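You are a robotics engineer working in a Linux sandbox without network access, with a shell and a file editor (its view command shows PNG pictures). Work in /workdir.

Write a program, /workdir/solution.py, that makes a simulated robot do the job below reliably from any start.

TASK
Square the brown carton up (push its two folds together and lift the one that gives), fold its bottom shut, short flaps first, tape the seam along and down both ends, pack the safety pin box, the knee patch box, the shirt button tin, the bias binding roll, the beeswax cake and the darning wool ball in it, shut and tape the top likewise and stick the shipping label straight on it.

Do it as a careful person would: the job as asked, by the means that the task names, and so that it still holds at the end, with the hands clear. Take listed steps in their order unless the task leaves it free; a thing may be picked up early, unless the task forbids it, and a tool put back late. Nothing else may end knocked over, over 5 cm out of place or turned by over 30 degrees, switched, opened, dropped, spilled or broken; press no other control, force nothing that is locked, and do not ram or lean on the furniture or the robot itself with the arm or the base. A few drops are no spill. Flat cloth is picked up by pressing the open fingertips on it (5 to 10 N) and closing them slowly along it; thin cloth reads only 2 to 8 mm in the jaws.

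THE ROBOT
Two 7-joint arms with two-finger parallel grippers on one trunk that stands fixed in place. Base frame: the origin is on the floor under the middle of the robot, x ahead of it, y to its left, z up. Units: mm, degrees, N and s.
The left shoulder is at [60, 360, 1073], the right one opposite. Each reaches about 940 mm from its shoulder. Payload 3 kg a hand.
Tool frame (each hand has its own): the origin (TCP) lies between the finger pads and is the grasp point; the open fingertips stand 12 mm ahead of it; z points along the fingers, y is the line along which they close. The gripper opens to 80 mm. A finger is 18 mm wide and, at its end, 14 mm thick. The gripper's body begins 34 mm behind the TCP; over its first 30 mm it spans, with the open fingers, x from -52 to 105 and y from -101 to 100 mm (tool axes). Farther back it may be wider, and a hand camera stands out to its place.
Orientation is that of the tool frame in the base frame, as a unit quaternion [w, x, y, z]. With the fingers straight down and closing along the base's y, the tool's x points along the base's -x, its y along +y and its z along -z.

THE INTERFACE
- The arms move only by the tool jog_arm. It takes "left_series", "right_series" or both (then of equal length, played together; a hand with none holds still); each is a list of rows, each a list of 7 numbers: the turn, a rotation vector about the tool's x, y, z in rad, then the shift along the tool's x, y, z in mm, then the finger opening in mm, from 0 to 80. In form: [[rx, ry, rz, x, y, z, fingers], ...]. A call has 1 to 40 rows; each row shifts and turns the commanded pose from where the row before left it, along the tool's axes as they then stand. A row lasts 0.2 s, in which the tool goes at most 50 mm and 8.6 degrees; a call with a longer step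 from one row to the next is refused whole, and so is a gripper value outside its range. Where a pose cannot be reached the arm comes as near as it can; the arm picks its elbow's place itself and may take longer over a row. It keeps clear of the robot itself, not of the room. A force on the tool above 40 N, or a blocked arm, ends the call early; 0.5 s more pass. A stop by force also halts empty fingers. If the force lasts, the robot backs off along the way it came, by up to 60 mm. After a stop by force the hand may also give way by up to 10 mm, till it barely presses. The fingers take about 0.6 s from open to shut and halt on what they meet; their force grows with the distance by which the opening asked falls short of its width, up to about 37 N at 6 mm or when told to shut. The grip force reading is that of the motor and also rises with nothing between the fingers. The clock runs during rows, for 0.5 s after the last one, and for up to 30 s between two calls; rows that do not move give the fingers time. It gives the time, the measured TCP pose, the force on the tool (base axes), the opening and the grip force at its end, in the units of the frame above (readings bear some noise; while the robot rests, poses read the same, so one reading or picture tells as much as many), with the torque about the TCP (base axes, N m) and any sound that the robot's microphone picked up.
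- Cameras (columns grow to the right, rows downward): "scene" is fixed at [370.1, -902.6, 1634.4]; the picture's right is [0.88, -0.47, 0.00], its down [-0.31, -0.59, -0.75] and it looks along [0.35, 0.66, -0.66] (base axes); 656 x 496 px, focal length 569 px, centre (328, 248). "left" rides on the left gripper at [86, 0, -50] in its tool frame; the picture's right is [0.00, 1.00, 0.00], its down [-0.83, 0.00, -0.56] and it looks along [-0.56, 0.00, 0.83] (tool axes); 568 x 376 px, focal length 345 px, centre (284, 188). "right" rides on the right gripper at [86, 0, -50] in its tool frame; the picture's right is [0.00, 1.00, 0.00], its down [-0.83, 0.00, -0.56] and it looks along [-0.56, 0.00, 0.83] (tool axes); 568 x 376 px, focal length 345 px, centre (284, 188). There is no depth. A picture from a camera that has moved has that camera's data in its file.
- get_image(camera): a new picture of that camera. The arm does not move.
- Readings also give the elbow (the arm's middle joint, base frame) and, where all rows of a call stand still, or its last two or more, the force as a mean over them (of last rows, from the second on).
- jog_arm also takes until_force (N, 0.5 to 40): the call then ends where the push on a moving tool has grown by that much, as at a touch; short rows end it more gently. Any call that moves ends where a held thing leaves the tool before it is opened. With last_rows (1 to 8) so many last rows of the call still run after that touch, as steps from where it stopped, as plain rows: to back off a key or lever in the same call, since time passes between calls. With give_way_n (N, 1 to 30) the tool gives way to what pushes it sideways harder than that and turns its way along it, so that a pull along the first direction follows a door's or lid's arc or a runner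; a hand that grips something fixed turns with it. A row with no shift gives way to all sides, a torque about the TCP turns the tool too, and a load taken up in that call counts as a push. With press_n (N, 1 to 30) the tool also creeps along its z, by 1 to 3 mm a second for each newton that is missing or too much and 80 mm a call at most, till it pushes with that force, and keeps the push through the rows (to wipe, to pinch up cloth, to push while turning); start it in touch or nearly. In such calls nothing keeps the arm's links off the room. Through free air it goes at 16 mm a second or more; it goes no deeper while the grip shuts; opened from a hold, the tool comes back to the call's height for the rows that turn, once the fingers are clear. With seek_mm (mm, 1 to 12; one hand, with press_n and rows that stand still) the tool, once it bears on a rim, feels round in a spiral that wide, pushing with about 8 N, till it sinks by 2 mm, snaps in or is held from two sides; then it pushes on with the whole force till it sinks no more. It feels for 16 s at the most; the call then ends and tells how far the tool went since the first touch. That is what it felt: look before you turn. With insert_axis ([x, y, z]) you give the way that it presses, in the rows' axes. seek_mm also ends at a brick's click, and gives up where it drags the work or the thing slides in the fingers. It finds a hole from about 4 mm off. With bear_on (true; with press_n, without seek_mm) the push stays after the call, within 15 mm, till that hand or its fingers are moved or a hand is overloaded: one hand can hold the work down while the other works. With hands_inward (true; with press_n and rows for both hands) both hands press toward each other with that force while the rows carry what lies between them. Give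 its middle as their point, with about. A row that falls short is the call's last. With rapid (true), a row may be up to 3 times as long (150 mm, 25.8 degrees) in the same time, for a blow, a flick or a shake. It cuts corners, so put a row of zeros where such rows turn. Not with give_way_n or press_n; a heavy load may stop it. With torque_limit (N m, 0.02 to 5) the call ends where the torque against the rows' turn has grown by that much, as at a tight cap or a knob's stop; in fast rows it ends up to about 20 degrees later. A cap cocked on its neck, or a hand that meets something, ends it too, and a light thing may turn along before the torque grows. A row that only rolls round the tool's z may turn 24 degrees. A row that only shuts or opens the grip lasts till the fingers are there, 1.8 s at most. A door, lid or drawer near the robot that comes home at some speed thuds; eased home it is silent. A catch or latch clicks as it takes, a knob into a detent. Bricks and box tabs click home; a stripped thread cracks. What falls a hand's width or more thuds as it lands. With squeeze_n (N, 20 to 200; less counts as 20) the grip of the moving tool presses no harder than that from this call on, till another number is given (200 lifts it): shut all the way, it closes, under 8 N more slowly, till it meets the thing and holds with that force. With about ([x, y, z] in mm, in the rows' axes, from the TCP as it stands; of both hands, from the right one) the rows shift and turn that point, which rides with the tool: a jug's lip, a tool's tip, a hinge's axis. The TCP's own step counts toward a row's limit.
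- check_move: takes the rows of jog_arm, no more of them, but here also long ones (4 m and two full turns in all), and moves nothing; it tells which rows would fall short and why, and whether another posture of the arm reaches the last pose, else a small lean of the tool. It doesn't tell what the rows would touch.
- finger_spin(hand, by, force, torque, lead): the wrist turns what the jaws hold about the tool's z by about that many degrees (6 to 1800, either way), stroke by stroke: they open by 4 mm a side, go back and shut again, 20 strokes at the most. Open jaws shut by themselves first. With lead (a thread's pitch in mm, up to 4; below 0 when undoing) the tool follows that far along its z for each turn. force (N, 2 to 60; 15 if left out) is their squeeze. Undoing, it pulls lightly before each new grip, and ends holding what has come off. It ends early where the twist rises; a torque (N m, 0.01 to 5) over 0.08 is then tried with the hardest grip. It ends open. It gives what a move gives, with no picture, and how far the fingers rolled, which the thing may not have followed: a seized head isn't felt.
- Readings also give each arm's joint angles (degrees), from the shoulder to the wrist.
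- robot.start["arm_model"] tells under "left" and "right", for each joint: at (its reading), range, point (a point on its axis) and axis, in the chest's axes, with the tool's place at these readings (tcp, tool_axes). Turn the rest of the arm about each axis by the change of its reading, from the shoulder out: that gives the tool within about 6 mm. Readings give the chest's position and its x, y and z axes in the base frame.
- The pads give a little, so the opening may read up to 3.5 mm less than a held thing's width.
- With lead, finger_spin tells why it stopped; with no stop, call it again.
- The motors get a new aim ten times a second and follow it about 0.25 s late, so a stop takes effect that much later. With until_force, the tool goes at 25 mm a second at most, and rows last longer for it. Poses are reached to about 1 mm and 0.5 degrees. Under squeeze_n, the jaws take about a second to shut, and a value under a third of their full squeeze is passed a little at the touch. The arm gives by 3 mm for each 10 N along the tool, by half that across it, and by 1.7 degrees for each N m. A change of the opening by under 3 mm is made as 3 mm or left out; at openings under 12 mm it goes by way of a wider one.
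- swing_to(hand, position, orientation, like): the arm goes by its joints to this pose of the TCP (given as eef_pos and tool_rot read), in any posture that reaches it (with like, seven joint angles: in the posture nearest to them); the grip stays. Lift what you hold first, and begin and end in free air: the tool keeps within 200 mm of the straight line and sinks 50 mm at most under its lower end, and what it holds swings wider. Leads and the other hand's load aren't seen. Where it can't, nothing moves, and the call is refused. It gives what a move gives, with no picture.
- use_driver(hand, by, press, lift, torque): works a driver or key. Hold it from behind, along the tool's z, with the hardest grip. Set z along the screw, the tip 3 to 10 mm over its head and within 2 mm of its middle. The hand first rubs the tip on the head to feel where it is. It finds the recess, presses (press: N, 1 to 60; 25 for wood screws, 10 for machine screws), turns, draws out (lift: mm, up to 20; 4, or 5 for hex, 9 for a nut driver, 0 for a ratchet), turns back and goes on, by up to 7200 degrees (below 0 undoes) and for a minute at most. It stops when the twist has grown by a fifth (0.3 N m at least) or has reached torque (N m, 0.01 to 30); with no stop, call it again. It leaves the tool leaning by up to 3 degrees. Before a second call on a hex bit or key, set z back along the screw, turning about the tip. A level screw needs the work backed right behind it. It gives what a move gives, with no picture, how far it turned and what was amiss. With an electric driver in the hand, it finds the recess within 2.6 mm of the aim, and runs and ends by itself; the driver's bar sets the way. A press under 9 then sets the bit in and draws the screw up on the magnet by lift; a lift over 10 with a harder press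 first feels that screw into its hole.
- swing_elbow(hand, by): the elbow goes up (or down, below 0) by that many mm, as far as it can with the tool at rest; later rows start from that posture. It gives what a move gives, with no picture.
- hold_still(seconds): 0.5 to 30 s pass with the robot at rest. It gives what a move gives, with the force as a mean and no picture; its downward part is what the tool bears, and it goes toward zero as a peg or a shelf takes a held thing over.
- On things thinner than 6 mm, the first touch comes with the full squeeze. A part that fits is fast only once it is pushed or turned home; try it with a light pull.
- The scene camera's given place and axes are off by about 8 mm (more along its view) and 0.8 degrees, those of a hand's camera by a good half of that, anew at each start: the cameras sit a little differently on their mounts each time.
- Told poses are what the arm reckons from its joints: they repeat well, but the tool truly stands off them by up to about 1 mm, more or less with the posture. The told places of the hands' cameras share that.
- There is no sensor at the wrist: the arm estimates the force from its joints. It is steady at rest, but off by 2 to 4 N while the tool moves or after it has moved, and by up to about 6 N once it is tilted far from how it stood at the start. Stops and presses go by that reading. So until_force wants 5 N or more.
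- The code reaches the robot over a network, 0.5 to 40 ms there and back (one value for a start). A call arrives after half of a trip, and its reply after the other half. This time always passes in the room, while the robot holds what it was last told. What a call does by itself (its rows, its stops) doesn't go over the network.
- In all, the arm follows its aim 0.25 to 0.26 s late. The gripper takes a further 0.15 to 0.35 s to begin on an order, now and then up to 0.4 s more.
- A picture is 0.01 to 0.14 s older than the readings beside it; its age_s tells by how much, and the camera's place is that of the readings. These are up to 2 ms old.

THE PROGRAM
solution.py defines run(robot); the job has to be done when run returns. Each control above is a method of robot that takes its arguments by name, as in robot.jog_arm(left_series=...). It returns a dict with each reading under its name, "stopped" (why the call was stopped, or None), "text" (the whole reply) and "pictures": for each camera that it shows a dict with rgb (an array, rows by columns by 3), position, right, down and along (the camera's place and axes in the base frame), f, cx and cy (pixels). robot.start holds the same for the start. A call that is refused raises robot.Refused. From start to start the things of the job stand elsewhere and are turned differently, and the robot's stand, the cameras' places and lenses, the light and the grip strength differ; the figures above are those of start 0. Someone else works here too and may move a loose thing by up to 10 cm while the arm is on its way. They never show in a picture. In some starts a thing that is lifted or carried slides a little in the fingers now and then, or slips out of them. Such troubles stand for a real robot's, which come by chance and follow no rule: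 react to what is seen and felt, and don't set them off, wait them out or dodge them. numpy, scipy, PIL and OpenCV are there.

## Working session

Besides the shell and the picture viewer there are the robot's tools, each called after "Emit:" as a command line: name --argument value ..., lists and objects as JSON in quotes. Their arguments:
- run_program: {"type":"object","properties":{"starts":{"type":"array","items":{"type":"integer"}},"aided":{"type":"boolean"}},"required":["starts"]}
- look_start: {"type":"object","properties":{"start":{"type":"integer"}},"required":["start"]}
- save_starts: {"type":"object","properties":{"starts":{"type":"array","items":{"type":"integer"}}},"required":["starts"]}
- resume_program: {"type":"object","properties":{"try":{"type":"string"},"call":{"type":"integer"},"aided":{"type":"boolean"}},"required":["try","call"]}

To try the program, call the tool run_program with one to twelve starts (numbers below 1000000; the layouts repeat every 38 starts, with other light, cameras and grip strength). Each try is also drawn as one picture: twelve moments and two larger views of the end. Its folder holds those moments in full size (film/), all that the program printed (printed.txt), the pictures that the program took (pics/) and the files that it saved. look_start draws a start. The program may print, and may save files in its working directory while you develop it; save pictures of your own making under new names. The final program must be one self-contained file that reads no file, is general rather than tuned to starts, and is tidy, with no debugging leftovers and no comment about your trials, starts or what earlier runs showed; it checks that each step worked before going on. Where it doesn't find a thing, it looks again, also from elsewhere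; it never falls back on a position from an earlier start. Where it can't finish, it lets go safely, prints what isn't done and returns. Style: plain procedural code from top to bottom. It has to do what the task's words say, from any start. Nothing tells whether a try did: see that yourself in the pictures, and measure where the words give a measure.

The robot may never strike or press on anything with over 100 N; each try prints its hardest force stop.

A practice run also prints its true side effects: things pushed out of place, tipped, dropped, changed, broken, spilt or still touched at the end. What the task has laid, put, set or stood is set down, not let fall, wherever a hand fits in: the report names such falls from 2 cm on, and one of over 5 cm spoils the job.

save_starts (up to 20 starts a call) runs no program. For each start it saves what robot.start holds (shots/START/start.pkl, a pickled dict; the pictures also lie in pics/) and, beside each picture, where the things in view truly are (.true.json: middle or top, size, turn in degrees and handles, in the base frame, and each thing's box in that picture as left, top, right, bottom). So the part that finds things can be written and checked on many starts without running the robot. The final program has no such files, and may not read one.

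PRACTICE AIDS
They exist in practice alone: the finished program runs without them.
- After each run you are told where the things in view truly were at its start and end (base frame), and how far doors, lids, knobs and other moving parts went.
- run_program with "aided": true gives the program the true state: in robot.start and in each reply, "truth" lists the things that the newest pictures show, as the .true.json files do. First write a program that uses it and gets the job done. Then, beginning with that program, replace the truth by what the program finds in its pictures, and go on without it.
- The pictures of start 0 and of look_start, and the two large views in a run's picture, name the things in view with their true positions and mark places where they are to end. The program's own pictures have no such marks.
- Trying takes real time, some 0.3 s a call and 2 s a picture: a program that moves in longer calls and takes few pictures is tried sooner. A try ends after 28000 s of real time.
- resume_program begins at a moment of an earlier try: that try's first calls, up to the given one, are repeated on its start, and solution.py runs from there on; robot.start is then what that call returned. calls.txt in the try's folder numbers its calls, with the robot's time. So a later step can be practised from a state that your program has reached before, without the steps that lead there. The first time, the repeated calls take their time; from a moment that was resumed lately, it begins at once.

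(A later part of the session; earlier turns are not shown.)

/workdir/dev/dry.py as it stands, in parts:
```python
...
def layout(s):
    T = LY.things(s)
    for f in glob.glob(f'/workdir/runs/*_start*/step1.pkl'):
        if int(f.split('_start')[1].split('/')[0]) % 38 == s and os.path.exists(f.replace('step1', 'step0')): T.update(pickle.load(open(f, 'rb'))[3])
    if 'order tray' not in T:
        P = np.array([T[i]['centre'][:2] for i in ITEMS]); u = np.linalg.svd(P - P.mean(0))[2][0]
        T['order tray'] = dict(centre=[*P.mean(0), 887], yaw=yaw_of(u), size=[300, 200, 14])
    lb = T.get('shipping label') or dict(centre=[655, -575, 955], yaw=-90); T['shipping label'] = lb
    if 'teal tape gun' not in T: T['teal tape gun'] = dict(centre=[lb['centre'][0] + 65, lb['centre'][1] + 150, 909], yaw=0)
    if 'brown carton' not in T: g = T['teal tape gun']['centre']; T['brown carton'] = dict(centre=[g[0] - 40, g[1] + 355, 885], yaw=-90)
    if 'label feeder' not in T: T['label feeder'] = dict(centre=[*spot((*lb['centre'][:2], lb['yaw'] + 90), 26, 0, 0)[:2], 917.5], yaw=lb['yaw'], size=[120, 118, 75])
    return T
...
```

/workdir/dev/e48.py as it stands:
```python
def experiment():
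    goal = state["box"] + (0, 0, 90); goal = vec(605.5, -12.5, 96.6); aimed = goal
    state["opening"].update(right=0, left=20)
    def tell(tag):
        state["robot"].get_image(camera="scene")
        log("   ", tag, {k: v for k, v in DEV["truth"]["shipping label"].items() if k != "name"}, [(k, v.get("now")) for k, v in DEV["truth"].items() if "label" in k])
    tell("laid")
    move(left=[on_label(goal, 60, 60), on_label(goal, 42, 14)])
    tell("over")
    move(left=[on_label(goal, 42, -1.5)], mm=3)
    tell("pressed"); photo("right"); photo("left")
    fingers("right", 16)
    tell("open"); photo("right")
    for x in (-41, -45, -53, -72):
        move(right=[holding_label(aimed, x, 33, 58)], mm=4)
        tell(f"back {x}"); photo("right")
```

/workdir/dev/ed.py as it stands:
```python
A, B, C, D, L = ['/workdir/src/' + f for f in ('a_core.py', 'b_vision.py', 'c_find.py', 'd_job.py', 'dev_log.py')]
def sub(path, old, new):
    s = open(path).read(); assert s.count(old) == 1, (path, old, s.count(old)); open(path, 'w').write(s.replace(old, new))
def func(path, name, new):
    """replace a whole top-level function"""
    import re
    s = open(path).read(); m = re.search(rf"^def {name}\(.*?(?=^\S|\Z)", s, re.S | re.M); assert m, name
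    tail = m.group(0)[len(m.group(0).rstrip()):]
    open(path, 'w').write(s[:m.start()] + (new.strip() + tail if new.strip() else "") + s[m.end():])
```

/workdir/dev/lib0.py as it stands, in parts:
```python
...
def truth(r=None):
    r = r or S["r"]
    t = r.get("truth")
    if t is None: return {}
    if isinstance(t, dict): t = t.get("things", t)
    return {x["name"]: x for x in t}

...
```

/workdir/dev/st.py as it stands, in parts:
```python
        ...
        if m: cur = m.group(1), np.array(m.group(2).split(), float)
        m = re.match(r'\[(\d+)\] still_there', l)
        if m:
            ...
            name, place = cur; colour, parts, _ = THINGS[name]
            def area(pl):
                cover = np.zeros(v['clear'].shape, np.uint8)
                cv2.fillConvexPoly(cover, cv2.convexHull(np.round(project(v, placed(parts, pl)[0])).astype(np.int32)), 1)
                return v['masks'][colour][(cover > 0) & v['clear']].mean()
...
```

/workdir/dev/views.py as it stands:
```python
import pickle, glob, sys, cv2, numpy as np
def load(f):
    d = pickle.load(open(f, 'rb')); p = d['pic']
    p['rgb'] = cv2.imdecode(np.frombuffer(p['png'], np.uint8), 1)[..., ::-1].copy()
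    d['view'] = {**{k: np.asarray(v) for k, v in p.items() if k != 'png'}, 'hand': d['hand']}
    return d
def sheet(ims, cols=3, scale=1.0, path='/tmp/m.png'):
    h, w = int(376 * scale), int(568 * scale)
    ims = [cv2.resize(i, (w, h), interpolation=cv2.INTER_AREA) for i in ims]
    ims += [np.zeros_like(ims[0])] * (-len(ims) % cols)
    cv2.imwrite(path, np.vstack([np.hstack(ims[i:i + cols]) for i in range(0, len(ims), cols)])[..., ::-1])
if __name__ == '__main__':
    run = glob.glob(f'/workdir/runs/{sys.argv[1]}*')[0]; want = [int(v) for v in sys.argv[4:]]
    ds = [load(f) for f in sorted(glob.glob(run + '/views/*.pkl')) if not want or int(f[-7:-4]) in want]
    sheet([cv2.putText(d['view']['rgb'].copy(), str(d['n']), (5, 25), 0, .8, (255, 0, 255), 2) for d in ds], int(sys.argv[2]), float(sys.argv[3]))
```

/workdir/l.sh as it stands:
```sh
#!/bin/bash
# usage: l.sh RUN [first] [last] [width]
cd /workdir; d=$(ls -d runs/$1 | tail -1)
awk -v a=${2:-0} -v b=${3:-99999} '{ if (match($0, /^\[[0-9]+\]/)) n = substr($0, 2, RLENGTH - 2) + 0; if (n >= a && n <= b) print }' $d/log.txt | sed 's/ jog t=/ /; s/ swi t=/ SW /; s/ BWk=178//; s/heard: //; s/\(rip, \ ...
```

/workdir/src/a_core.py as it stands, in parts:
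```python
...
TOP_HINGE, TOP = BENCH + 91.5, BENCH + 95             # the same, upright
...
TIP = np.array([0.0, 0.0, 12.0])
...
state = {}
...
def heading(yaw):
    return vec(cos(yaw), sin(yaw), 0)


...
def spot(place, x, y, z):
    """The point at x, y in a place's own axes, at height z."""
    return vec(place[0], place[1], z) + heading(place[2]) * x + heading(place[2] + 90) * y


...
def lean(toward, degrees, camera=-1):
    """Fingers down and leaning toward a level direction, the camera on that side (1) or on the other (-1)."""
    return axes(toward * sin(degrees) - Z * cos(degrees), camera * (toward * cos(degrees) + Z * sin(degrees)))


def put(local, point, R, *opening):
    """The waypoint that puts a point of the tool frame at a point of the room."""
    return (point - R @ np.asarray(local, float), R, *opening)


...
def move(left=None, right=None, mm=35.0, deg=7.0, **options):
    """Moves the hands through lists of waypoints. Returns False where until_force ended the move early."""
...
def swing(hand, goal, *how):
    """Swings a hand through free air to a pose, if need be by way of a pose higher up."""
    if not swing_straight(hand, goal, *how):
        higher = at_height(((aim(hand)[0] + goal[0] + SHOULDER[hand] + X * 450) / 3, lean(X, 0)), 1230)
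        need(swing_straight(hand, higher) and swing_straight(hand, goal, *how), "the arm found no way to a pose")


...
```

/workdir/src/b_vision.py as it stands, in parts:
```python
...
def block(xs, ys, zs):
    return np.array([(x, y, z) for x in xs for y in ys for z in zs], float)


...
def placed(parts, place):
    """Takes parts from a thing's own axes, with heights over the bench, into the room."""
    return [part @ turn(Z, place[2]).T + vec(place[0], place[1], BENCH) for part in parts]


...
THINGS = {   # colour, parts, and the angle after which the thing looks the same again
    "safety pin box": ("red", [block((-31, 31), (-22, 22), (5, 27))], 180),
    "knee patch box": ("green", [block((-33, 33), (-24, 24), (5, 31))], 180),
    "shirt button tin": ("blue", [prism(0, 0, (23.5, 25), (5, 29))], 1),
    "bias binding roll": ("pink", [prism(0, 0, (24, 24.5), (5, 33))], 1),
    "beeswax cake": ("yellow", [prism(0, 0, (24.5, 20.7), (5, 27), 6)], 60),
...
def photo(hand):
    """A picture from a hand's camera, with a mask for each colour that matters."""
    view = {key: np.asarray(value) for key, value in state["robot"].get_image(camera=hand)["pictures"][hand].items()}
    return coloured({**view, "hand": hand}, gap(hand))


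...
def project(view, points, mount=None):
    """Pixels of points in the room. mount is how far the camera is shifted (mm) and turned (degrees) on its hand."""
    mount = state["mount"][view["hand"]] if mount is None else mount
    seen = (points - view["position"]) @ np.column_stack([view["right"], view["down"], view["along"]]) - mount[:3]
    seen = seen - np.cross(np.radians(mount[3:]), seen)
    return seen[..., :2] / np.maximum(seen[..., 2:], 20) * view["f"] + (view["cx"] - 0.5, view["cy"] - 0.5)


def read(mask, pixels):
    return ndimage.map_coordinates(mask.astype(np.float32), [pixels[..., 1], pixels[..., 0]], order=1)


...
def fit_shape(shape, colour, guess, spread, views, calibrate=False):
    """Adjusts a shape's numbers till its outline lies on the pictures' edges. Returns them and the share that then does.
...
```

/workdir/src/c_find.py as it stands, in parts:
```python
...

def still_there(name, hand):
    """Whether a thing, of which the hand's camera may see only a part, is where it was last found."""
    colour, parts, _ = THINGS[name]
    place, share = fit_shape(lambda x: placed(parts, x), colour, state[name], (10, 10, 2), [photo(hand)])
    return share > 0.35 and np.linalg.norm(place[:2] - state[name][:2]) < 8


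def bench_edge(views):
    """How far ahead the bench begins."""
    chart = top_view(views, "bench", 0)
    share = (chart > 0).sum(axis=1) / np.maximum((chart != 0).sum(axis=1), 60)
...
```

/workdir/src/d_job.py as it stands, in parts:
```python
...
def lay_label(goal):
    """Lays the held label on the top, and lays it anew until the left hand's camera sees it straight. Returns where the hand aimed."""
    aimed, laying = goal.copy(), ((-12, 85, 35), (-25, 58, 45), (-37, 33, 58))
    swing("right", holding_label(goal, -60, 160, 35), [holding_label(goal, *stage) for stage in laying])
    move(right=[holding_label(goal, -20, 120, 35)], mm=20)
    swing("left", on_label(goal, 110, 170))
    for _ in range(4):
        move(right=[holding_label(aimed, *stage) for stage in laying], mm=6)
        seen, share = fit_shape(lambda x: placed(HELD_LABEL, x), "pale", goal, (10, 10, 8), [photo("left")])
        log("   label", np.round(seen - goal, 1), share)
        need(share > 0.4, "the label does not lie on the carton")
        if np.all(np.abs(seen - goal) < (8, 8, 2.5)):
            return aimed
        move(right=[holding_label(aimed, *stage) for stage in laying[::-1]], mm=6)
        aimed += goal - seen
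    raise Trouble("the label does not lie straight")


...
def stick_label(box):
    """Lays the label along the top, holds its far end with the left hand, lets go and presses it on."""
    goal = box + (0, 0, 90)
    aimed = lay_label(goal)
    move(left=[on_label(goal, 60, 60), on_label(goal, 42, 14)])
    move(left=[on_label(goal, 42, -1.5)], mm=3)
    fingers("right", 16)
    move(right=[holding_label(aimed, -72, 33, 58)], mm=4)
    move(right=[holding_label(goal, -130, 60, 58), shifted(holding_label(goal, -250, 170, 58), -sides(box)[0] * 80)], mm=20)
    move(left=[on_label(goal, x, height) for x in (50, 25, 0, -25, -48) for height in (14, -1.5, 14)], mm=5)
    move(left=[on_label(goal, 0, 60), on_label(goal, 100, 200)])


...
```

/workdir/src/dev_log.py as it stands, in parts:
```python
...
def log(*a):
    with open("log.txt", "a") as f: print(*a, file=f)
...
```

View /tmp/m.png

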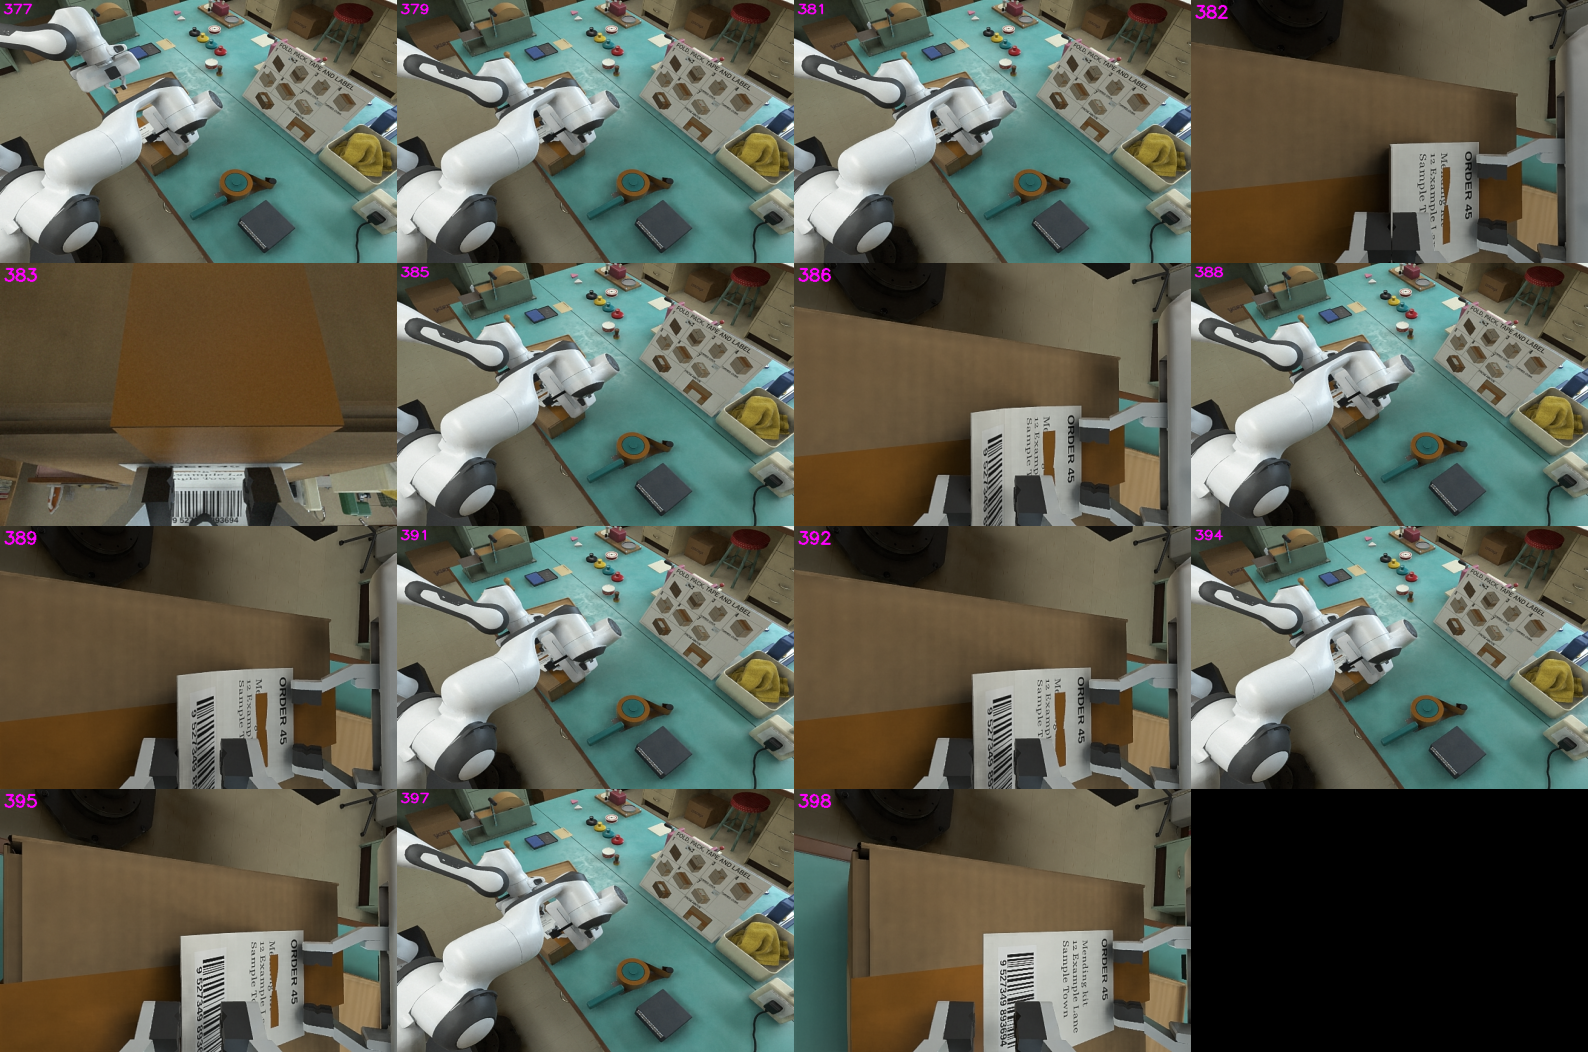

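```bash
cd /workdir; python3 - <<'E'
import sys; sys.path.insert(0, 'dev')
from ed import *
func(D, 'on_label', '''
def on_label(place, x, height, degrees=32):
    """The left hand with the lower edge of its fingertips over a point of the label."""
    return put(TIP + X * 9, spot(place, x, 0, TOP + height), lean(-heading(place[2]), degrees), 30)
''')
sub(D, '''    move(left=[on_label(goal, 60, 60), on_label(goal, 42, 14)])
    move(left=[on_label(goal, 42, -1.5)], mm=3)
''', '''    move(left=[on_label(goal, 70, 55), on_label(goal, 45, 8)])
    move(left=[on_label(goal, 45, -8)], mm=3)
''')
sub(D, '''    move(left=[on_label(goal, x, height) for x in (50, 25, 0, -25, -48) for height in (14, -1.5, 14)], mm=5)
    move(left=[on_label(goal, 0, 60), on_label(goal, 100, 200)])
''', '''    move(left=[on_label(goal, 45, 8)] + [on_label(goal, x, height, 12) for x in (45, 22, 0, -22, -45) for height in (8, -8, 8)], mm=5)
    move(left=[on_label(goal, 0, 60, 12), on_label(goal, 100, 200, 12)])
''')
sub(D, 'swing("left", on_label(goal, 110, 170))', 'swing("left", on_label(goal, 125, 160))')
sub(D, '''        log("   label", np.round(seen - goal, 1), share)
''', '')
func(C, 'still_there', '''
def still_there(name, hand):
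    """Whether an item, of which the hand's camera may see only a part, is where it was last found."""
    colour, parts, _ = THINGS[name]
    view = photo(hand)
    place, _ = fit_shape(lambda x: placed(parts, x), colour, state[name], (10, 10, 2), [view])
    inside = project(view, placed([block(range(-15, 16, 3), range(-15, 16, 3), (10, 15, 20))], state[name])[0])
    share = read(view["masks"][colour], inside).sum() / max(read(view["clear"], inside).sum(), 1)
    return share > 0.35 and np.linalg.norm(place[:2] - state[name][:2]) < 12
''')
E
sed -i 's/^            def area(pl):/            def area2(pl):\n                inside = project(v, placed([block(range(-15, 16, 3), range(-15, 16, 3), (10, 15, 20))], pl)[0])\n                return read(v["masks"][colour], inside).sum() \/ max(read(v["clear"], inside).sum(), 1)\n            def area(pl):/; s/a{area(place):.2f}({max.*})"/a{area(place):.2f} b{area2(place):.2f}"/' dev/st.py; python3 dev/st.py | cut -c1-200; ./l.sh 088_start12 0 40 200; python3 dev/views.py 088_start12 3 1 $(ls runs/088_start12/views | head -6 | sed 's/.pkl//')
```

```text
_start0 pin 1.00/2 a1.00 b1.00 | patc 0.96/1 a0.98 b1.00 | butt 0.67/1 a0.98 b1.00 | bind 0.91/1 a0.67 b0.51 | bees 0.93/1 a0.63 b0.53 | wool 0.81/1 a0.97 b1.00
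start12 
start16 pin 1.00/1 a0.97 b1.00 | patc 0.93/1 a0.99 b1.00 | butt 0.95/1 a0.99 b1.00 | bind 0.93/2 a0.60 b0.43 | bees 1.00/1 a0.61 b0.47 | wool 0.95/1 a1.00 b1.00
start17 pin 0.95/2 a0.98 b1.00 | patc 0.87/2 a0.98 b1.00 | butt 0.51/2 a0.95 b1.00 | bind 0.94/3 a0.64 b0.44 | bees 0.57/2 a0.61 b0.51 | wool 0.39/9 a0.69 b0.87 | wool 0.40/9 a0.69 b0.87
start20 pin 1.00/0 a1.00 b1.00 | patc 1.00/1 a1.00 b1.00 | butt 0.63/5 a0.88 b1.00 | bind 0.00/0 a0.00 b0.00 | bind 0.88/2 a0.65 b0.45 | bees 1.00/1 a0.66 b0.53 | wool 0.97/1 a1.00 b1.00
start24 pin 0.85/0 a0.99 b1.00 | patc 0.81/1 a0.98 b1.00 | butt 0.39/2 a0.96 b1.00 | bind 0.95/3 a0.55 b0.36 | bees 0.97/2 a0.54 b0.38 | wool 0.74/1 a0.99 b1.00
start27 
_start3 pin 0.98/1 a0.99 b1.00 | patc 0.92/1 a0.99 b1.00 | butt 0.85/1 a1.00 b1.00 | bind 0.93/2 a0.59 b0.39 | bees 1.00/1 a0.55 b0.40 | wool 0.89/1 a1.00 b1.00
start31 pin 1.00/0 a0.98 b1.00 | patc 0.97/0 a0.97 b0.99 | butt 0.46/2 a0.96 b0.99 | bind 0.93/2 a0.60 b0.39 | bees 1.00/0 a0.57 b0.44 | wool 0.75/1 a0.98 b1.00
start33 pin 1.00/1 a0.99 b1.00 | patc 1.00/1 a0.96 b0.99 | butt 0.64/0 a0.98 b1.00 | bind 0.87/2 a0.78 b0.64 | bees 0.42/2 a0.78 b0.66 | wool 0.97/1 a1.00 b1.00
_start6 pin 1.00/0 a0.99 b1.00 | patc 0.98/1 a0.99 b1.00 | butt 0.77/2 a1.00 b1.00 | bind 0.86/3 a0.55 b0.37 | bees 0.98/1 a0.54 b0.39 | wool 0.79/1 a0.91 b0.90
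_start9 pin 1.00/1 a0.99 b1.00 | patc 0.98/1 a0.99 b1.00 | butt 0.66/1 a0.99 b1.00 | bind 0.94/2 a0.57 b0.36 | bees 0.98/0 a0.57 b0.42 | wool 0.76/1 a0.99 b1.00
==== 0 finding the things call 0 cpu 1 0
[1] look_down:540 SW 5 |l 718,290,1270.7 F=2.6,0.5,-3.5 g=80.1 q=7,-0,-0,102,-5,45,-171 
[2] look_down:541 photo left
[3] look_down:540 SW 7 |l 519,290,1270.5 F=3.4,0.1,-0.3 g=80.1 q=12,-35,-1,135,-9,47,-165
[4] look_down:541 photo left C[548, -1, 882]/-82/0 
[5] park:305 SW 12 |l 420,430,1229.6 F=0.4,0.1,0.7 g=80.1 q=-11,-34,-0,128,0,86,-11
[6] look_down:540 SW 17 |r 719,-420,1270.2 F=-1.3,2.8,-0.2 g=80.1 q=2,-0,-7,102,4,44,-188 C[548, -1, 882]/-82/0 
[7] look_down:541 photo right
[8] look_down:540 SW 20 |r 519,-420,1270.4 F=-0.4,2.0,-0.4 g=80.1 q=-6,-36,-2,136,4,46,-190
[9] look_down:541 photo right
[10] look_down:540 SW 23 |r 719,-71,1271.0 F=-0.4,0.9,-1.0 g=80.1 q=21,13,7,84,-20,54,-146 C[548, -1, 882]/-82/0 
[11] look_down:541 photo right
[12] look_down:540 SW 25 |r 518,-71,1271.0 F=0.3,2.1,-0.9 g=80.1 q=36,-19,1,119,-24,54,-132
[13] look_down:541 photo right
[14] park:305 SW 29 |r 420,-430,1229.5 F=0.6,-0.4,0.1 g=80.1 q=-9,-34,-1,128,-0,86,-10 C[548, -1, 882]/-82/0 
[15] calibrate:604 SW 33 |l 518,-77,1210.0 F=1.8,0.7,-1.5 g=80.1 q=24,-0,25,107,-32,54,-116 C[548, -1, 882]/-82/0 
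[16] calibrate:605 photo left 
[17] calibrate:604 SW 35 |l 560,124,1147.0 F=1.5,-0.6,0.1 g=80.1 q=11,-4,11,113,11,67,-72
[18] calibrate:605 photo left C[548, -1, 882]/-82/0 
[19] calibrate:604 SW 39 |l 410,-76,1176.9 F=1.6,0.7,-0.7 g=80.1 q=23,-1,28,104,1,77,51
[20] calibrate:605 photo left 
[21] park:305 SW 42 |l 420,430,1230.2 F=-0.7,0.5,0.3 g=80.1 q=-10,-34,-0,128,-0,86,-11 
[22] calibrate:604 SW 45 |r 519,-76,1210.7 F=-0.1,1.7,-1.2 g=80.1 q=34,-19,2,128,-27,45,-130 
[23] calibrate:605 photo right
[24] calibrate:604 SW 47 |r 561,-276,1146.7 F=0.7,0.7,0.4 g=80.1 q=7,-10,-1,119,10,70,-87
[25] calibrate:605 photo right
[26] calibrate:604 SW 51 |r 410,-76,1177.1 F=1.3,-0.8,-0.1 g=80.1 q=37,-20,2,124,1,76,38
[27] calibrate:605 photo right
[28] park:305 SW 54 |r 420,-430,1230.0 F=0.9,0.8,0.1 g=80.1 q=-11,-34,-0,128,-0,86,-11 
   fit flat [560. -76.   6.] -> [557.6 -76.9   8.6] shear 1.7 share 0.54 [ 3.  3. -0.  0.]
   fit flat [557.6 -76.9   8.6] -> [558.5 -75.7   8.5] shear 2.1 share 0.97 [3. 2. 1. 2.]
   find tape gun [ 680.3 -328.4  138.3] true ([611.0, -323.0, 909.0], 4.0)
   find label [ 589.  -507.1   23.4] true ([589.0, -507.0, 955.0], -67.0)
   find tray [676.  328.2 -45.3] true ([677.0, 329.0, 887.0], -45.0)
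   find safety pin box [579.1 361.4 -41.3] true ([579.0, 362.0, 896.0], -41.0)
   find knee patch box [643.4 296.2 -49.4] true ([644.0, 296.0, 898.0], -49.0)
   find shirt button tin [707.7 230.6   0. ] true ([709.0, 231.0, 897.0], -41.0)
   find bias binding roll [645.1 426.7   0. ] true ([645.0, 426.0, 899.0], -49.0)
   find beeswax cake [709.8 361.1  23.7] true ([709.0, 361.0, 896.0], -41.0)
   find darning wool ball [773.8 294.8   0. ] true ([774.0, 295.0, 901.0], -49.0)
==== 1 squaring the carton up call 28 cpu 8 [558.5 -75.7   8.5]
[29] slide_flat:752 SW 62 |r 559,-76,1069.3 F=-0.6,0.1,0.4 g=80.1 q=21,5,9,113,-1,62,41 
[30] slide_flat:753 63 |r 558,-76,928.5 F=0.8,0.3,0.1 g=80.1
[31] slide_flat:754 64 |r 558,-76,905.5 F=0.7,0.2,1.3 g=80.1
[32] slide_flat:756 66 |r 559,-76,904.6 F=-5.1,-3.5,19.7 g=80.1
[33] slide_flat:757 71 |r 737,-73,904.4 F=-1.4,5.5,13.9 g=79.6 <pin [586, 380, 896]/-30/0> <patch [662, 328, 898]/-38/0> <button [738, 277, 897]/-30/0> <binding [637, 456, 899]/-38/0> <beeswax [713, 4
[34] slide_flat:758 74 |r 737,-75,1068.5 F=0.4,0.1,0.4 g=80.1
[35] look_down:540 SW 79 |r 740,-75,1270.3 F=-0.3,1.4,-1.0 g=80.1 q=23,16,3,80,-18,55,-148
[36] look_down:541 photo right
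[37] look_down:540 SW 81 |r 625,-75,1270.0 F=0.9,0.3,0.1 g=80.1 q=24,-4,6,104,-21,51,-141
[38] look_down:541 photo right
   find flat carton [738.7 -76.9  12.7] true None
   fit flat [738.7 -76.9  12.7] -> [737.6 -76.4  12.3] shear 2.0 share 0.98 [-1.  1.  0. -1.]
[39] slide_flat:752 SW 89 |r 738,-76,1069.2 F=0.5,0.5,1.1 g=80.1 q=24,36,-1,66,1,78,31
[40] slide_flat:753 90 |r 738,-76,928.5 F=0.7,0.2,1.4 g=80.1
```

View /tmp/m.png

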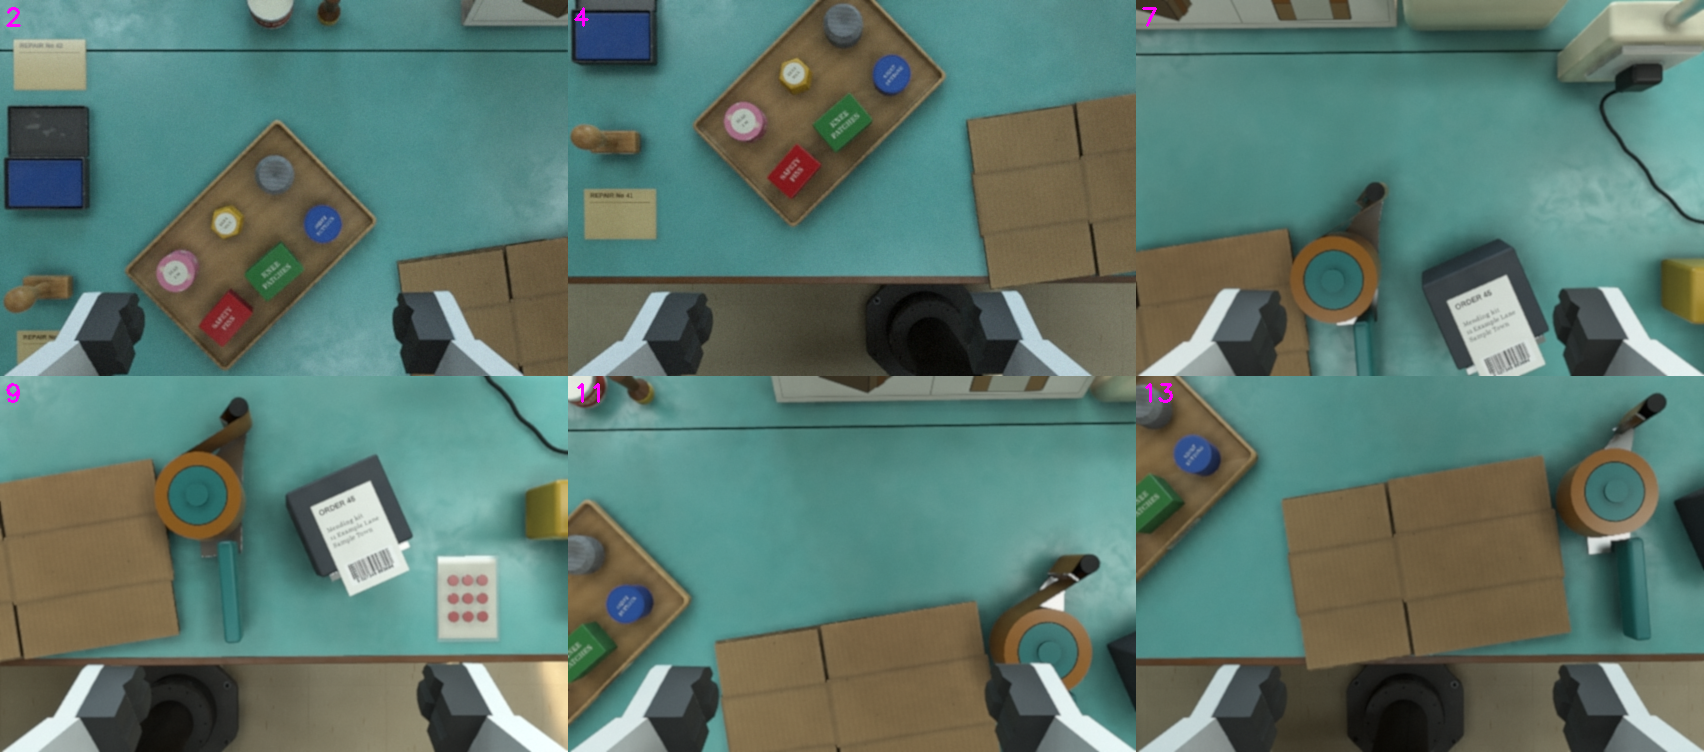

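```bash
cd /workdir; grep -l "left the tool" runs/*/log.txt; for f in $(grep -l "left the tool" runs/0[78]*/log.txt); do echo "== $f"; grep -B3 -A2 "left the tool" $f | sed 's/ C\[[^<]*//' | cut -c1-330; done
```

```text
runs/080_start1/log.txt
runs/081_start1/log.txt
runs/082_start1/log.txt
runs/083_start33/log.txt
runs/083_start5/log.txt
runs/088_start27/log.txt
== runs/080_start1/log.txt
[101] take_gun:978 jog t=214 |l 591,27,1062.8 F=0.7,0.5,13.4 g=34.8 |r 607,-455,1144.3 F=0.2,-0.7,-3.9 g=22.0 <tape [651, -436, 1130]/2/1>
[102] take_gun:979 photo right
[103] tape_seam:1005 jog t=221 |l 591,27,1062.8 F=1.4,0.3,12.9 g=34.8 |r 604,-244,1276.8 F=-0.1,-1.9,-4.3 g=22.0 TIGHT r j5=-163
[104] tape_seam:1006 jog t=223 |r 601,-218,1215.1 F=0.4,-1.2,0.5 g=0.0 TIGHT r j5=-162 <heard: thud> <stopped in row 4 (right hand): the held thing left the tool><shipping [612, -587, 955]/-113/0>
TROUBLE a move was stopped: stopped in row 4 (right hand): the held thing left the tool; the commanded pose is now the measured one ['tape_bottom:1182', 'tape_seam:1006', 'move:196']
[105] run:1316 photo scene
[106] run:1316 photo left
== runs/081_start1/log.txt
    0 in hand [-44.2  17.6  14.4] yaw 2.0 tilt 0 gap 22.0 tq [-0.06, 0.17, 0.05]
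[104] experiment:1339 jog t=221 |l 591,27,1062.9 F=1.0,0.3,14.4 g=34.8 |r 608,-454,1144.1 F=0.5,0.6,-4.7 g=22.0
    1 in hand [-44.7  17.5  14. ] yaw 2.0 tilt 0 gap 22.0 tq [-0.26, 0.36, -0.04]
[105] experiment:1339 jog t=223 |l 591,27,1066.8 F=1.2,1.9,5.7 g=35.4 |r 608,-451,1045.8 F=-0.3,-0.5,0.1 g=0.0 <heard: thud> <stopped in row 5 (right hand): the held thing left the tool>
SLIP a move was stopped: stopped in row 5 (right hand): the held thing left the tool; the commanded pose is now the measured one
[106] experiment:1342 jog t=225 |l 591,27,1066.8 F=1.8,2.0,5.4 g=35.4 |r 608,-451,1046.0 F=-0.4,-0.4,0.1 g=49.6
[107] experiment:1342 photo right
== runs/082_start1/log.txt
   INH 0 266 [-45.  18.  15.] yaw 10.0 tilt 0 gap 22.0
[111] experiment:1339 jog t=275 |r 758,-315,985.3 F=-0.5,-1.5,-4.2 g=22.0
   INH 0 275 [-44.  18.  15.] yaw 10.0 tilt 0 gap 22.0
[112] experiment:1339 jog t=281 |r 759,-328,988.2 F=-1.2,-1.0,0.7 g=0.0 <stopped in row 32 (right hand): the held thing left the tool><tape [793, -311, 909]/6/0>
   INH SLIP 281.4
[113] experiment:1341 jog t=283 |r 759,-328,988.2 F=-1.3,-1.2,0.7 g=49.6
--
   INH 0 424 [-44.  18.  16.] yaw 10.0 tilt 1 gap 22.0
[140] experiment:1339 jog t=433 |r 758,-316,983.4 F=0.1,-0.1,-2.9 g=22.0
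   INH 0 433 [-44.  17.  15.] yaw 10.0 tilt 1 gap 22.0
[141] experiment:1339 jog t=440 |r 759,-347,991.7 F=-1.0,0.7,-0.6 g=0.0 <stopped in row 34 (right hand): the held thing left the tool><tape [817, -333, 909]/16/0>
   INH SLIP 440.3
[142] experiment:1341 jog t=442 |r 759,-347,991.5 F=-1.0,0.7,-0.4 g=49.6
--
   INH 0 533 [-44.  18.  15.] yaw 10.0 tilt 1 gap 22.0
[163] experiment:1339 jog t=542 |r 760,-316,983.8 F=-1.0,-1.2,-4.2 g=22.0 <tape [795, -291, 957]/10/16>
   INH 0 542 [-39.  18.  27.] yaw 10.0 tilt 16 gap 22.0
[164] experiment:1339 jog t=550 |r 759,-331,988.5 F=-0.9,-2.0,-0.3 g=0.0 <stopped in row 39 (right hand): the held thing left the tool><tape [775, -352, 909]/19/0>
   INH SLIP 549.6
[165] experiment:1341 jog t=552 |r 759,-331,988.8 F=-1.1,-2.2,-0.5 g=49.6
--
   INH 0 755 [-44.  17.  16.] yaw 10.0 tilt 0 gap 22.0
[199] experiment:1339 jog t=763 |r 758,-316,983.5 F=0.7,-1.5,-5.2 g=22.0
   INH 0 763 [-44.  18.  15.] yaw 10.0 tilt 0 gap 22.0
[200] experiment:1339 jog t=764 |r 760,-351,992.2 F=-0.8,0.1,0.1 g=0.0 <stopped in row 5 (right hand): the held thing left the tool> <tape [814, -336, 909]/16/0>
   INH SLIP 764.4
[201] experiment:1341 jog t=766 |r 760,-351,992.1 F=-1.2,-0.1,-0.2 g=49.6
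--
   INH 0 812 [-46.  18.  14.] yaw 10.0 tilt 0 gap 22.0
[215] experiment:1339 jog t=821 |r 758,-316,983.9 F=-1.1,-2.7,-4.6 g=22.0
   INH 0 821 [-45.  18.  15.] yaw 10.0 tilt 0 gap 22.0
[216] experiment:1339 jog t=828 |r 759,-349,992.4 F=-1.1,0.7,-3.0 g=0.0 <stopped in row 35 (right hand): the held thing left the tool><tape [798, -349, 909]/30/0>
   INH SLIP 828.3
[217] experiment:1341 jog t=830 |r 759,-349,992.2 F=-1.4,1.6,-1.7 g=49.9
== runs/083_start33/log.txt
[127] run_tape:1114 jog t=270 |r 525,249,1274.3 F=-3.6,2.9,-7.7 g=21.9 <heard: snap>
[128] run_tape:1116 jog t=273 |r 595,-150,1302.0 F=-4.9,5.2,-6.8 g=21.9
[129] put_gun_back:1056 jog t=280 |r 520,-336,982.5 F=0.1,0.6,-4.6 g=21.9 <tape [566, -326, 967]/-10/1>
[130] put_gun_back:1057 jog t=281 |r 520,-335,930.0 F=-0.2,1.8,-1.7 g=0.0 <stopped in row 4 (right hand): the held thing left the tool> <tape [552, -353, 909]/6/0>
[131] after_dropping_gun:1126 jog t=288 |r 600,-430,1250.3 F=-0.2,3.0,-0.4 g=50.4
[132] take_gun:1039 swi t=291 |r 518,-353,1113.9 F=0.3,0.9,-2.0 g=50.4 q=0,-17,0,131,-0,66,11
== runs/083_start5/log.txt
[91] take_gun:1044 jog t=190 |l 600,5,1062.8 F=0.7,-2.3,13.2 g=35.7 |r 640,-499,923.7 F=0.6,-1.3,1.4 g=40.1
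[92] take_gun:1045 jog t=191 |l 600,5,1062.8 F=1.3,-2.6,12.7 g=35.7 |r 639,-499,923.9 F=-0.1,-1.4,1.0 g=21.9
[93] take_gun:1048 jog t=193 |l 600,5,1062.8 F=-0.5,-1.5,13.6 g=35.7 |r 639,-498,1143.8 F=1.0,-1.8,-3.4 g=21.9 <tape [685, -481, 1129]/1/0>
[94] run_tape:1088 jog t=199 |l 600,5,1067.4 F=-0.2,-1.3,6.0 g=36.5 |r 596,-302,1268.6 F=-2.8,0.7,1.4 g=0.0 <heard: thud, thud> <stopped in row 25 (right hand): the held thing left the tool>
[95] after_dropping_gun:1126 jog t=202 |l 600,5,1067.4 F=0.7,-1.4,5.3 g=36.5 |r 600,-430,1250.5 F=-1.6,-0.9,0.4 g=50.4
[96] bear_down:898 jog t=203 |l 601,5,1065.8 F=-0.6,-1.5,7.5 g=36.3
== runs/088_start27/log.txt
[102] take_gun:1066 jog t=210 |l 605,41,1063.4 F=0.2,-0.6,12.1 g=35.1 |r 665,-437,924.2 F=0.4,-0.6,0.5 g=39.7
[103] take_gun:1067 jog t=211 |l 605,41,1063.4 F=0.3,-0.8,11.9 g=35.1 |r 665,-437,923.4 F=0.1,-0.7,0.3 g=21.9
[104] take_gun:1070 jog t=213 |l 605,41,1063.4 F=0.5,-0.6,11.6 g=35.1 |r 665,-437,1143.9 F=1.1,-1.7,-5.2 g=21.9<tape [709, -419, 1129]/0/1>
[105] run_tape:1110 jog t=220 |r 624,-219,1275.8 F=2.1,3.6,4.2 g=0.0 TIGHT r j5=-164 <heard: thud> <stopped in row 27 (right hand): the held thing left the tool>
[106] after_dropping_gun:1151 jog t=223 |l 605,41,1067.4 F=-0.3,-0.6,6.2 g=35.7 |r 600,-431,1249.8 F=3.7,1.9,1.0 g=49.7
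[107] hold_seam:921 jog t=225 |l 597,35,1063.4 F=-0.8,1.0,13.9 g=35.3
```

```bash
cd /workdir; grep -h "TIGHT" runs/088*/log.txt | sed 's/ C\[.*//' | awk '{print $2}' | sort | uniq -c; for s in 0 3 6 9 16 17 20 24 27 31 33; do echo "== $s"; grep -A2 "take_gun.*jog.*1143\|take_gun.*jog.*1144" runs/088_start$s/log.txt | grep run_tape | sed 's/ C\[.*//' | cut -c1-150; done
```

```text
     48 press:1103
     20 run_tape:1110
     17 run_tape:1111
      1 stand_on_end:843
      1 stand_on_end:844
      1 stand_on_end:845
      1 stand_on_end:846
      1 take_label:1281
      1 take_label:1282
      1 take_label:1283
      1 take_label:1284
== 0
[105] run_tape:1110 jog t=227 |l 612,24,1063.3 F=1.2,-3.5,13.2 g=34.9 |r 621,-235,1275.0 F=5.3,-1.2,-5.7 g=22.0 TIGHT r j5=-161
[106] run_tape:1111 jog t=228 |l 612,24,1063.4 F=0.9,-2.9,13.0 g=34.9 |r 617,-197,1191.0 F=4.0,-0.4,-4.7 g=22.0 TIGHT r j5=-159
[326] run_tape:1110 jog t=701 |l 610,23,989.3 F=-3.5,-1.1,13.1 g=35.6 |r 608,-234,1202.5 F=3.8,-3.6,-3.8 g=22.0 TIGHT r j5=-158
[327] run_tape:1111 jog t=703 |l 610,23,989.3 F=-3.4,-0.5,12.7 g=35.6 |r 606,-197,1117.3 F=5.2,-2.9,-5.3 g=22.0 TIGHT r j5=-156
== 3
[97] run_tape:1110 jog t=204 |l 657,60,1062.7 F=-1.1,-0.3,13.9 g=35.2 |r 685,-198,1276.9 F=-1.5,-1.2,-4.3 g=21.9 TIGHT r j5=-163
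[98] run_tape:1111 jog t=206 |l 657,60,1062.7 F=0.0,-1.3,13.1 g=35.2 |r 677,-163,1190.9 F=-1.0,0.2,-5.1 g=21.9 TIGHT r j5=-162
[319] run_tape:1110 jog t=687 |l 657,61,988.8 F=-0.4,-3.7,13.3 g=35.6 |r 671,-196,1203.2 F=-2.3,-2.3,-5.7 g=21.9 TIGHT r j5=-161
[320] run_tape:1111 jog t=688 |l 657,61,988.8 F=0.2,-3.5,12.8 g=35.6 |r 667,-160,1117.7 F=-1.6,-2.9,-5.2 g=21.9 TIGHT r j5=-159
== 6
[105] run_tape:1110 jog t=214 |l 600,61,1063.4 F=0.3,-2.1,11.6 g=35.0 |r 627,-193,1274.6 F=-0.5,-0.8,-6.4 g=21.8 TIGHT r j5=-164
[106] run_tape:1111 jog t=216 |l 600,61,1063.4 F=-0.1,-1.5,11.6 g=35.0 |r 620,-157,1189.6 F=-0.2,-0.7,-7.0 g=21.8 TIGHT r j5=-161
[325] run_tape:1110 jog t=697 |l 600,60,988.8 F=0.7,-2.7,12.8 g=35.4 |r 612,-195,1202.5 F=1.6,-0.7,-6.6 g=21.8 TIGHT r j5=-157
[326] run_tape:1111 jog t=699 |l 600,60,988.8 F=0.8,-3.2,12.8 g=35.4 |r 608,-159,1116.9 F=1.2,-0.3,-7.2 g=21.8 TIGHT r j5=-156
== 9
[127] run_tape:1110 jog t=279 |l 582,62,1062.7 F=1.3,-1.2,13.9 g=35.0 |r 606,-197,1276.4 F=0.6,0.8,-2.8 g=21.9 TIGHT r j5=-164
[128] run_tape:1111 jog t=281 |l 583,62,1062.7 F=1.2,-1.3,14.0 g=35.0 |r 598,-161,1190.3 F=-2.2,0.7,-1.7 g=21.9 TIGHT r j5=-160
[357] run_tape:1110 jog t=775 |l 587,62,988.8 F=1.3,-3.2,12.3 g=35.3 |r 599,-195,1203.1 F=-2.7,-1.0,-3.1 g=21.9 TIGHT r j5=-158
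[358] run_tape:1111 jog t=776 |l 587,62,988.7 F=1.3,-2.9,12.3 g=35.3 |r 596,-159,1117.3 F=-1.9,0.7,-3.2 g=21.9
== 16
[111] run_tape:1110 jog t=239 |l 579,57,1063.4 F=0.7,-3.0,10.1 g=35.2 |r 604,-198,1275.1 F=0.7,0.5,-8.7 g=21.9 TIGHT r j5=-162
[112] run_tape:1111 jog t=241 |l 579,57,1063.4 F=0.7,-2.9,10.2 g=35.2 |r 597,-162,1189.4 F=0.7,0.4,-8.7 g=21.9 TIGHT r j5=-159
[331] run_tape:1110 jog t=710 |l 585,58,988.8 F=-1.1,-2.2,13.0 g=35.4 |r 599,-196,1203.1 F=0.1,1.9,-9.9 g=21.9 TIGHT r j5=-158
[332] run_tape:1111 jog t=712 |l 585,58,988.8 F=-1.0,-2.6,13.0 g=35.4 |r 595,-160,1117.6 F=0.7,0.3,-9.7 g=21.9 TIGHT r j5=-156
== 17
[108] run_tape:1110 jog t=234 |l 599,61,1062.6 F=-0.6,-1.5,13.1 g=35.0 |r 627,-192,1275.9 F=-2.8,0.8,-5.2 g=22.0 TIGHT r j5=-162
[109] run_tape:1111 jog t=236 |l 599,61,1062.6 F=0.0,-0.9,12.2 g=35.0 |r 619,-156,1190.2 F=-1.6,0.8,-4.2 g=22.0 TIGHT r j5=-161
== 20
[125] run_tape:1110 jog t=266 |l 588,10,1063.0 F=2.7,-1.3,13.7 g=34.7 |r 597,-246,1275.5 F=1.0,-2.4,-5.6 g=22.0 TIGHT r j5=-162
[126] run_tape:1111 jog t=267 |l 588,10,1063.0 F=2.4,-1.3,14.4 g=34.7 |r 592,-210,1190.8 F=1.1,-2.7,-4.8 g=22.0 TIGHT r j5=-160
[355] run_tape:1110 jog t=752 |l 592,14,988.8 F=0.4,-0.8,13.3 g=35.6 |r 585,-243,1202.3 F=1.6,-2.9,-5.0 g=22.0 TIGHT r j5=-156
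[356] run_tape:1111 jog t=753 |l 592,14,988.8 F=1.3,-1.0,12.9 g=35.6 |r 584,-206,1117.4 F=2.0,-3.3,-5.3 g=22.0
== 24
[96] run_tape:1110 jog t=204 |l 606,62,1062.1 F=-2.1,1.4,14.4 g=35.1 |r 637,-199,1276.4 F=0.6,0.6,-1.5 g=21.8 TIGHT r j5=-163
[97] run_tape:1111 jog t=205 |l 606,62,1062.1 F=-1.4,1.1,14.1 g=35.1 |r 629,-163,1189.5 F=0.5,0.4,-2.3 g=21.8 TIGHT r j5=-161
[317] run_tape:1110 jog t=678 |l 606,61,988.1 F=-2.6,-0.2,13.6 g=35.9 |r 620,-198,1202.2 F=0.5,-0.3,-2.1 g=21.8 TIGHT r j5=-158
[318] run_tape:1111 jog t=680 |l 606,61,988.1 F=-2.3,1.6,13.0 g=35.9 |r 616,-162,1116.9 F=0.7,1.4,-3.1 g=21.8 TIGHT r j5=-157
== 27
[105] run_tape:1110 jog t=220 |r 624,-219,1275.8 F=2.1,3.6,4.2 g=0.0 TIGHT r j5=-164 <heard: thud> <stopped in row 27 (right hand): the held thing lef
== 31
[126] run_tape:1110 jog t=265 |l 594,-32,1063.1 F=-0.7,1.2,14.5 g=34.9 |r 589,-285,1275.5 F=-1.8,2.2,-2.5 g=21.8 TIGHT r j5=-164
[127] run_tape:1111 jog t=267 |l 594,-32,1063.1 F=0.0,-0.1,13.3 g=34.9 |r 586,-249,1189.6 F=0.4,2.5,-1.0 g=21.8 TIGHT r j5=-161
[347] run_tape:1110 jog t=729 |l 598,-26,989.0 F=-1.5,1.2,13.0 g=35.5 |r 578,-281,1201.8 F=0.9,1.8,-1.7 g=21.8 TIGHT r j5=-159
[348] run_tape:1111 jog t=731 |l 598,-26,989.0 F=-1.6,1.0,12.9 g=35.5 |r 579,-245,1116.6 F=1.0,2.5,-3.1 g=21.8 TIGHT r j5=-156
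== 33
[125] run_tape:1110 jog t=263 |l 583,61,1063.0 F=2.0,-2.2,13.0 g=35.9 |r 607,-195,1274.9 F=-5.4,3.2,-6.5 g=21.9 TIGHT r j5=-162
[126] run_tape:1111 jog t=265 |l 583,61,1063.0 F=2.2,-2.5,12.8 g=35.9 |r 600,-159,1189.8 F=-2.4,3.3,-6.3 g=21.9 TIGHT r j5=-160
[348] run_tape:1110 jog t=738 |l 588,62,988.7 F=1.4,-2.2,12.8 g=35.4 |r 605,-192,1202.7 F=-2.2,4.3,-5.6 g=21.9 TIGHT r j5=-160
[349] run_tape:1111 jog t=740 |l 588,62,988.7 F=1.6,-3.0,12.7 g=35.4 |r 600,-156,1116.5 F=-3.6,4.0,-5.4 g=21.9 TIGHT r j5=-157
```

```bash
cd /workdir; python3 - <<'E'
import cv2, glob, numpy as np, pickle
ims = []
for r in ('080_start1', '081_start1', '083_start5', '088_start27'):
    f = sorted(glob.glob(f'runs/{r}/film/*.png'))[-1]; im = cv2.imread(f); print(f, im.shape)
    ims.append(cv2.putText(cv2.resize(im, (800, 600)), r, (5, 25), 0, .8, (255, 0, 255), 2))
    T = pickle.load(open(f'runs/{r}/truth.pkl', 'rb')); print(T.get('teal tape gun'))
cv2.imwrite('/tmp/m.png', np.vstack([np.hstack(ims[:2]), np.hstack(ims[2:])]))
E
./l.sh 083_start5 94 125 200
```

```text
runs/080_start1/film/11_223s.png (400, 640, 3)
{'name': 'teal tape gun', 'centre': [621.0, -267.0, 1236.0], 'size': [307.0, 125.0, 58.0], 'yaw': -83.0, 'tilt': 90, 'foot_top_z': [1074.0, 1398.0], 'handles': [[617.0, -234.0, 1325.0]]}
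runs/081_start1/film/11_255s.png (400, 640, 3)
{'name': 'teal tape gun', 'centre': [655.0, -455.0, 909.0], 'size': [307.0, 125.0, 58.0], 'yaw': 13.0, 'tilt': 0, 'foot_top_z': [880.0, 938.0], 'handles': [[568.0, -494.0, 909.0]]}
runs/083_start5/film/11_219s.png (400, 640, 3)
{'name': 'teal tape gun', 'centre': [685.0, -481.0, 1129.0], 'size': [307.0, 125.0, 58.0], 'yaw': 1.0, 'tilt': 0, 'foot_top_z': [1099.0, 1158.0], 'handles': [[591.0, -499.0, 1129.0]]}
runs/088_start27/film/11_312s.png (400, 640, 3)
{'name': 'teal tape gun', 'centre': [709.0, -419.0, 1129.0], 'size': [307.0, 125.0, 58.0], 'yaw': 0.0, 'tilt': 1, 'foot_top_z': [1098.0, 1160.0], 'handles': [[616.0, -436.0, 1130.0]]}
[94] run_tape:1088 199 |l 600,5,1067.4 F=-0.2,-1.3,6.0 g=36.5 |r 596,-302,1268.6 F=-2.8,0.7,1.4 g=0.0 <thud, thud> <stopped in row 25 (right hand): the held thing left the tool> C[516, -81, 1001]/-85/
[95] after_dropping_gun:1126 202 |l 600,5,1067.4 F=0.7,-1.4,5.3 g=36.5 |r 600,-430,1250.5 F=-1.6,-0.9,0.4 g=50.4 C[516, -81, 1001]/-85/90 BBFk=84 
[96] bear_down:898 203 |l 601,5,1065.8 F=-0.6,-1.5,7.5 g=36.3 C[517, -81, 1001]/-85/90 BBFk=86 
[97] bear_down:898 203 |l 600,5,1064.3 F=1.6,-2.8,8.4 g=35.9 C[517, -81, 1001]/-85/90 
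[98] bear_down:898 204 |l 601,5,1063.5 F=-0.1,-1.0,9.9 g=35.9
[99] bear_down:898 205 |l 601,5,1063.4 F=1.4,-2.5,12.2 g=35.9
[100] bear_down:898 205 |l 601,5,1063.4 F=1.2,-2.4,12.4 g=35.9
[101] bear_down:898 206 |l 601,5,1063.0 F=1.7,-2.7,13.6 g=35.9
[102] take_gun:1039 SW 210 |l 601,5,1063.0 F=1.2,-1.1,13.0 g=35.9 |r 639,-291,1113.4 F=0.4,-1.6,2.0 g=50.4 q=4,5,3,106,-0,69,-176
[103] has_moved:549 photo right
   find tape gun [ 570.9 -164.5  123.7] true ([685.0, -481.0, 1129.0], 1.0)
[104] take_gun:1039 SW 213 |l 601,5,1063.0 F=1.0,-1.5,13.0 g=35.9 |r 611,-192,1113.7 F=2.0,-1.3,0.9 g=50.4 q=11,3,6,108,-0,69,-106
[105] has_moved:549 photo right
   find tape gun [ 647.2  -94.6 -117.6] true ([685.0, -481.0, 1129.0], 1.0)
[105] take_gun:1039 swing_to REFUSED it found no way there; nothing moved
[105] take_gun:1039 swing_to REFUSED it found no way there; nothing moved
[105] take_gun:1039 swing_to REFUSED it found no way there; nothing moved
[105] take_gun:1039 swing_to REFUSED it found no way there; nothing moved
[106] take_gun:1039 SW 218 |l 601,5,1063.0 F=0.5,-1.3,13.5 g=35.9 |r 591,-200,1230.1 F=1.2,-1.4,2.0 g=50.4 q=11,-1,6,96,0,85,17
[106] take_gun:1039 swing_to REFUSED it found no way there; nothing moved
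[106] take_gun:1039 swing_to REFUSED it found no way there; nothing moved
[106] take_gun:1039 swing_to REFUSED it found no way there; nothing moved
[106] take_gun:1039 swing_to REFUSED it found no way there; nothing moved
TROUBLE the arm found no way to a pose ['do:1382', 'tape_bottom:1309', 'tape_seam:1137', 'take_gun:1039', 'swing:296']
```

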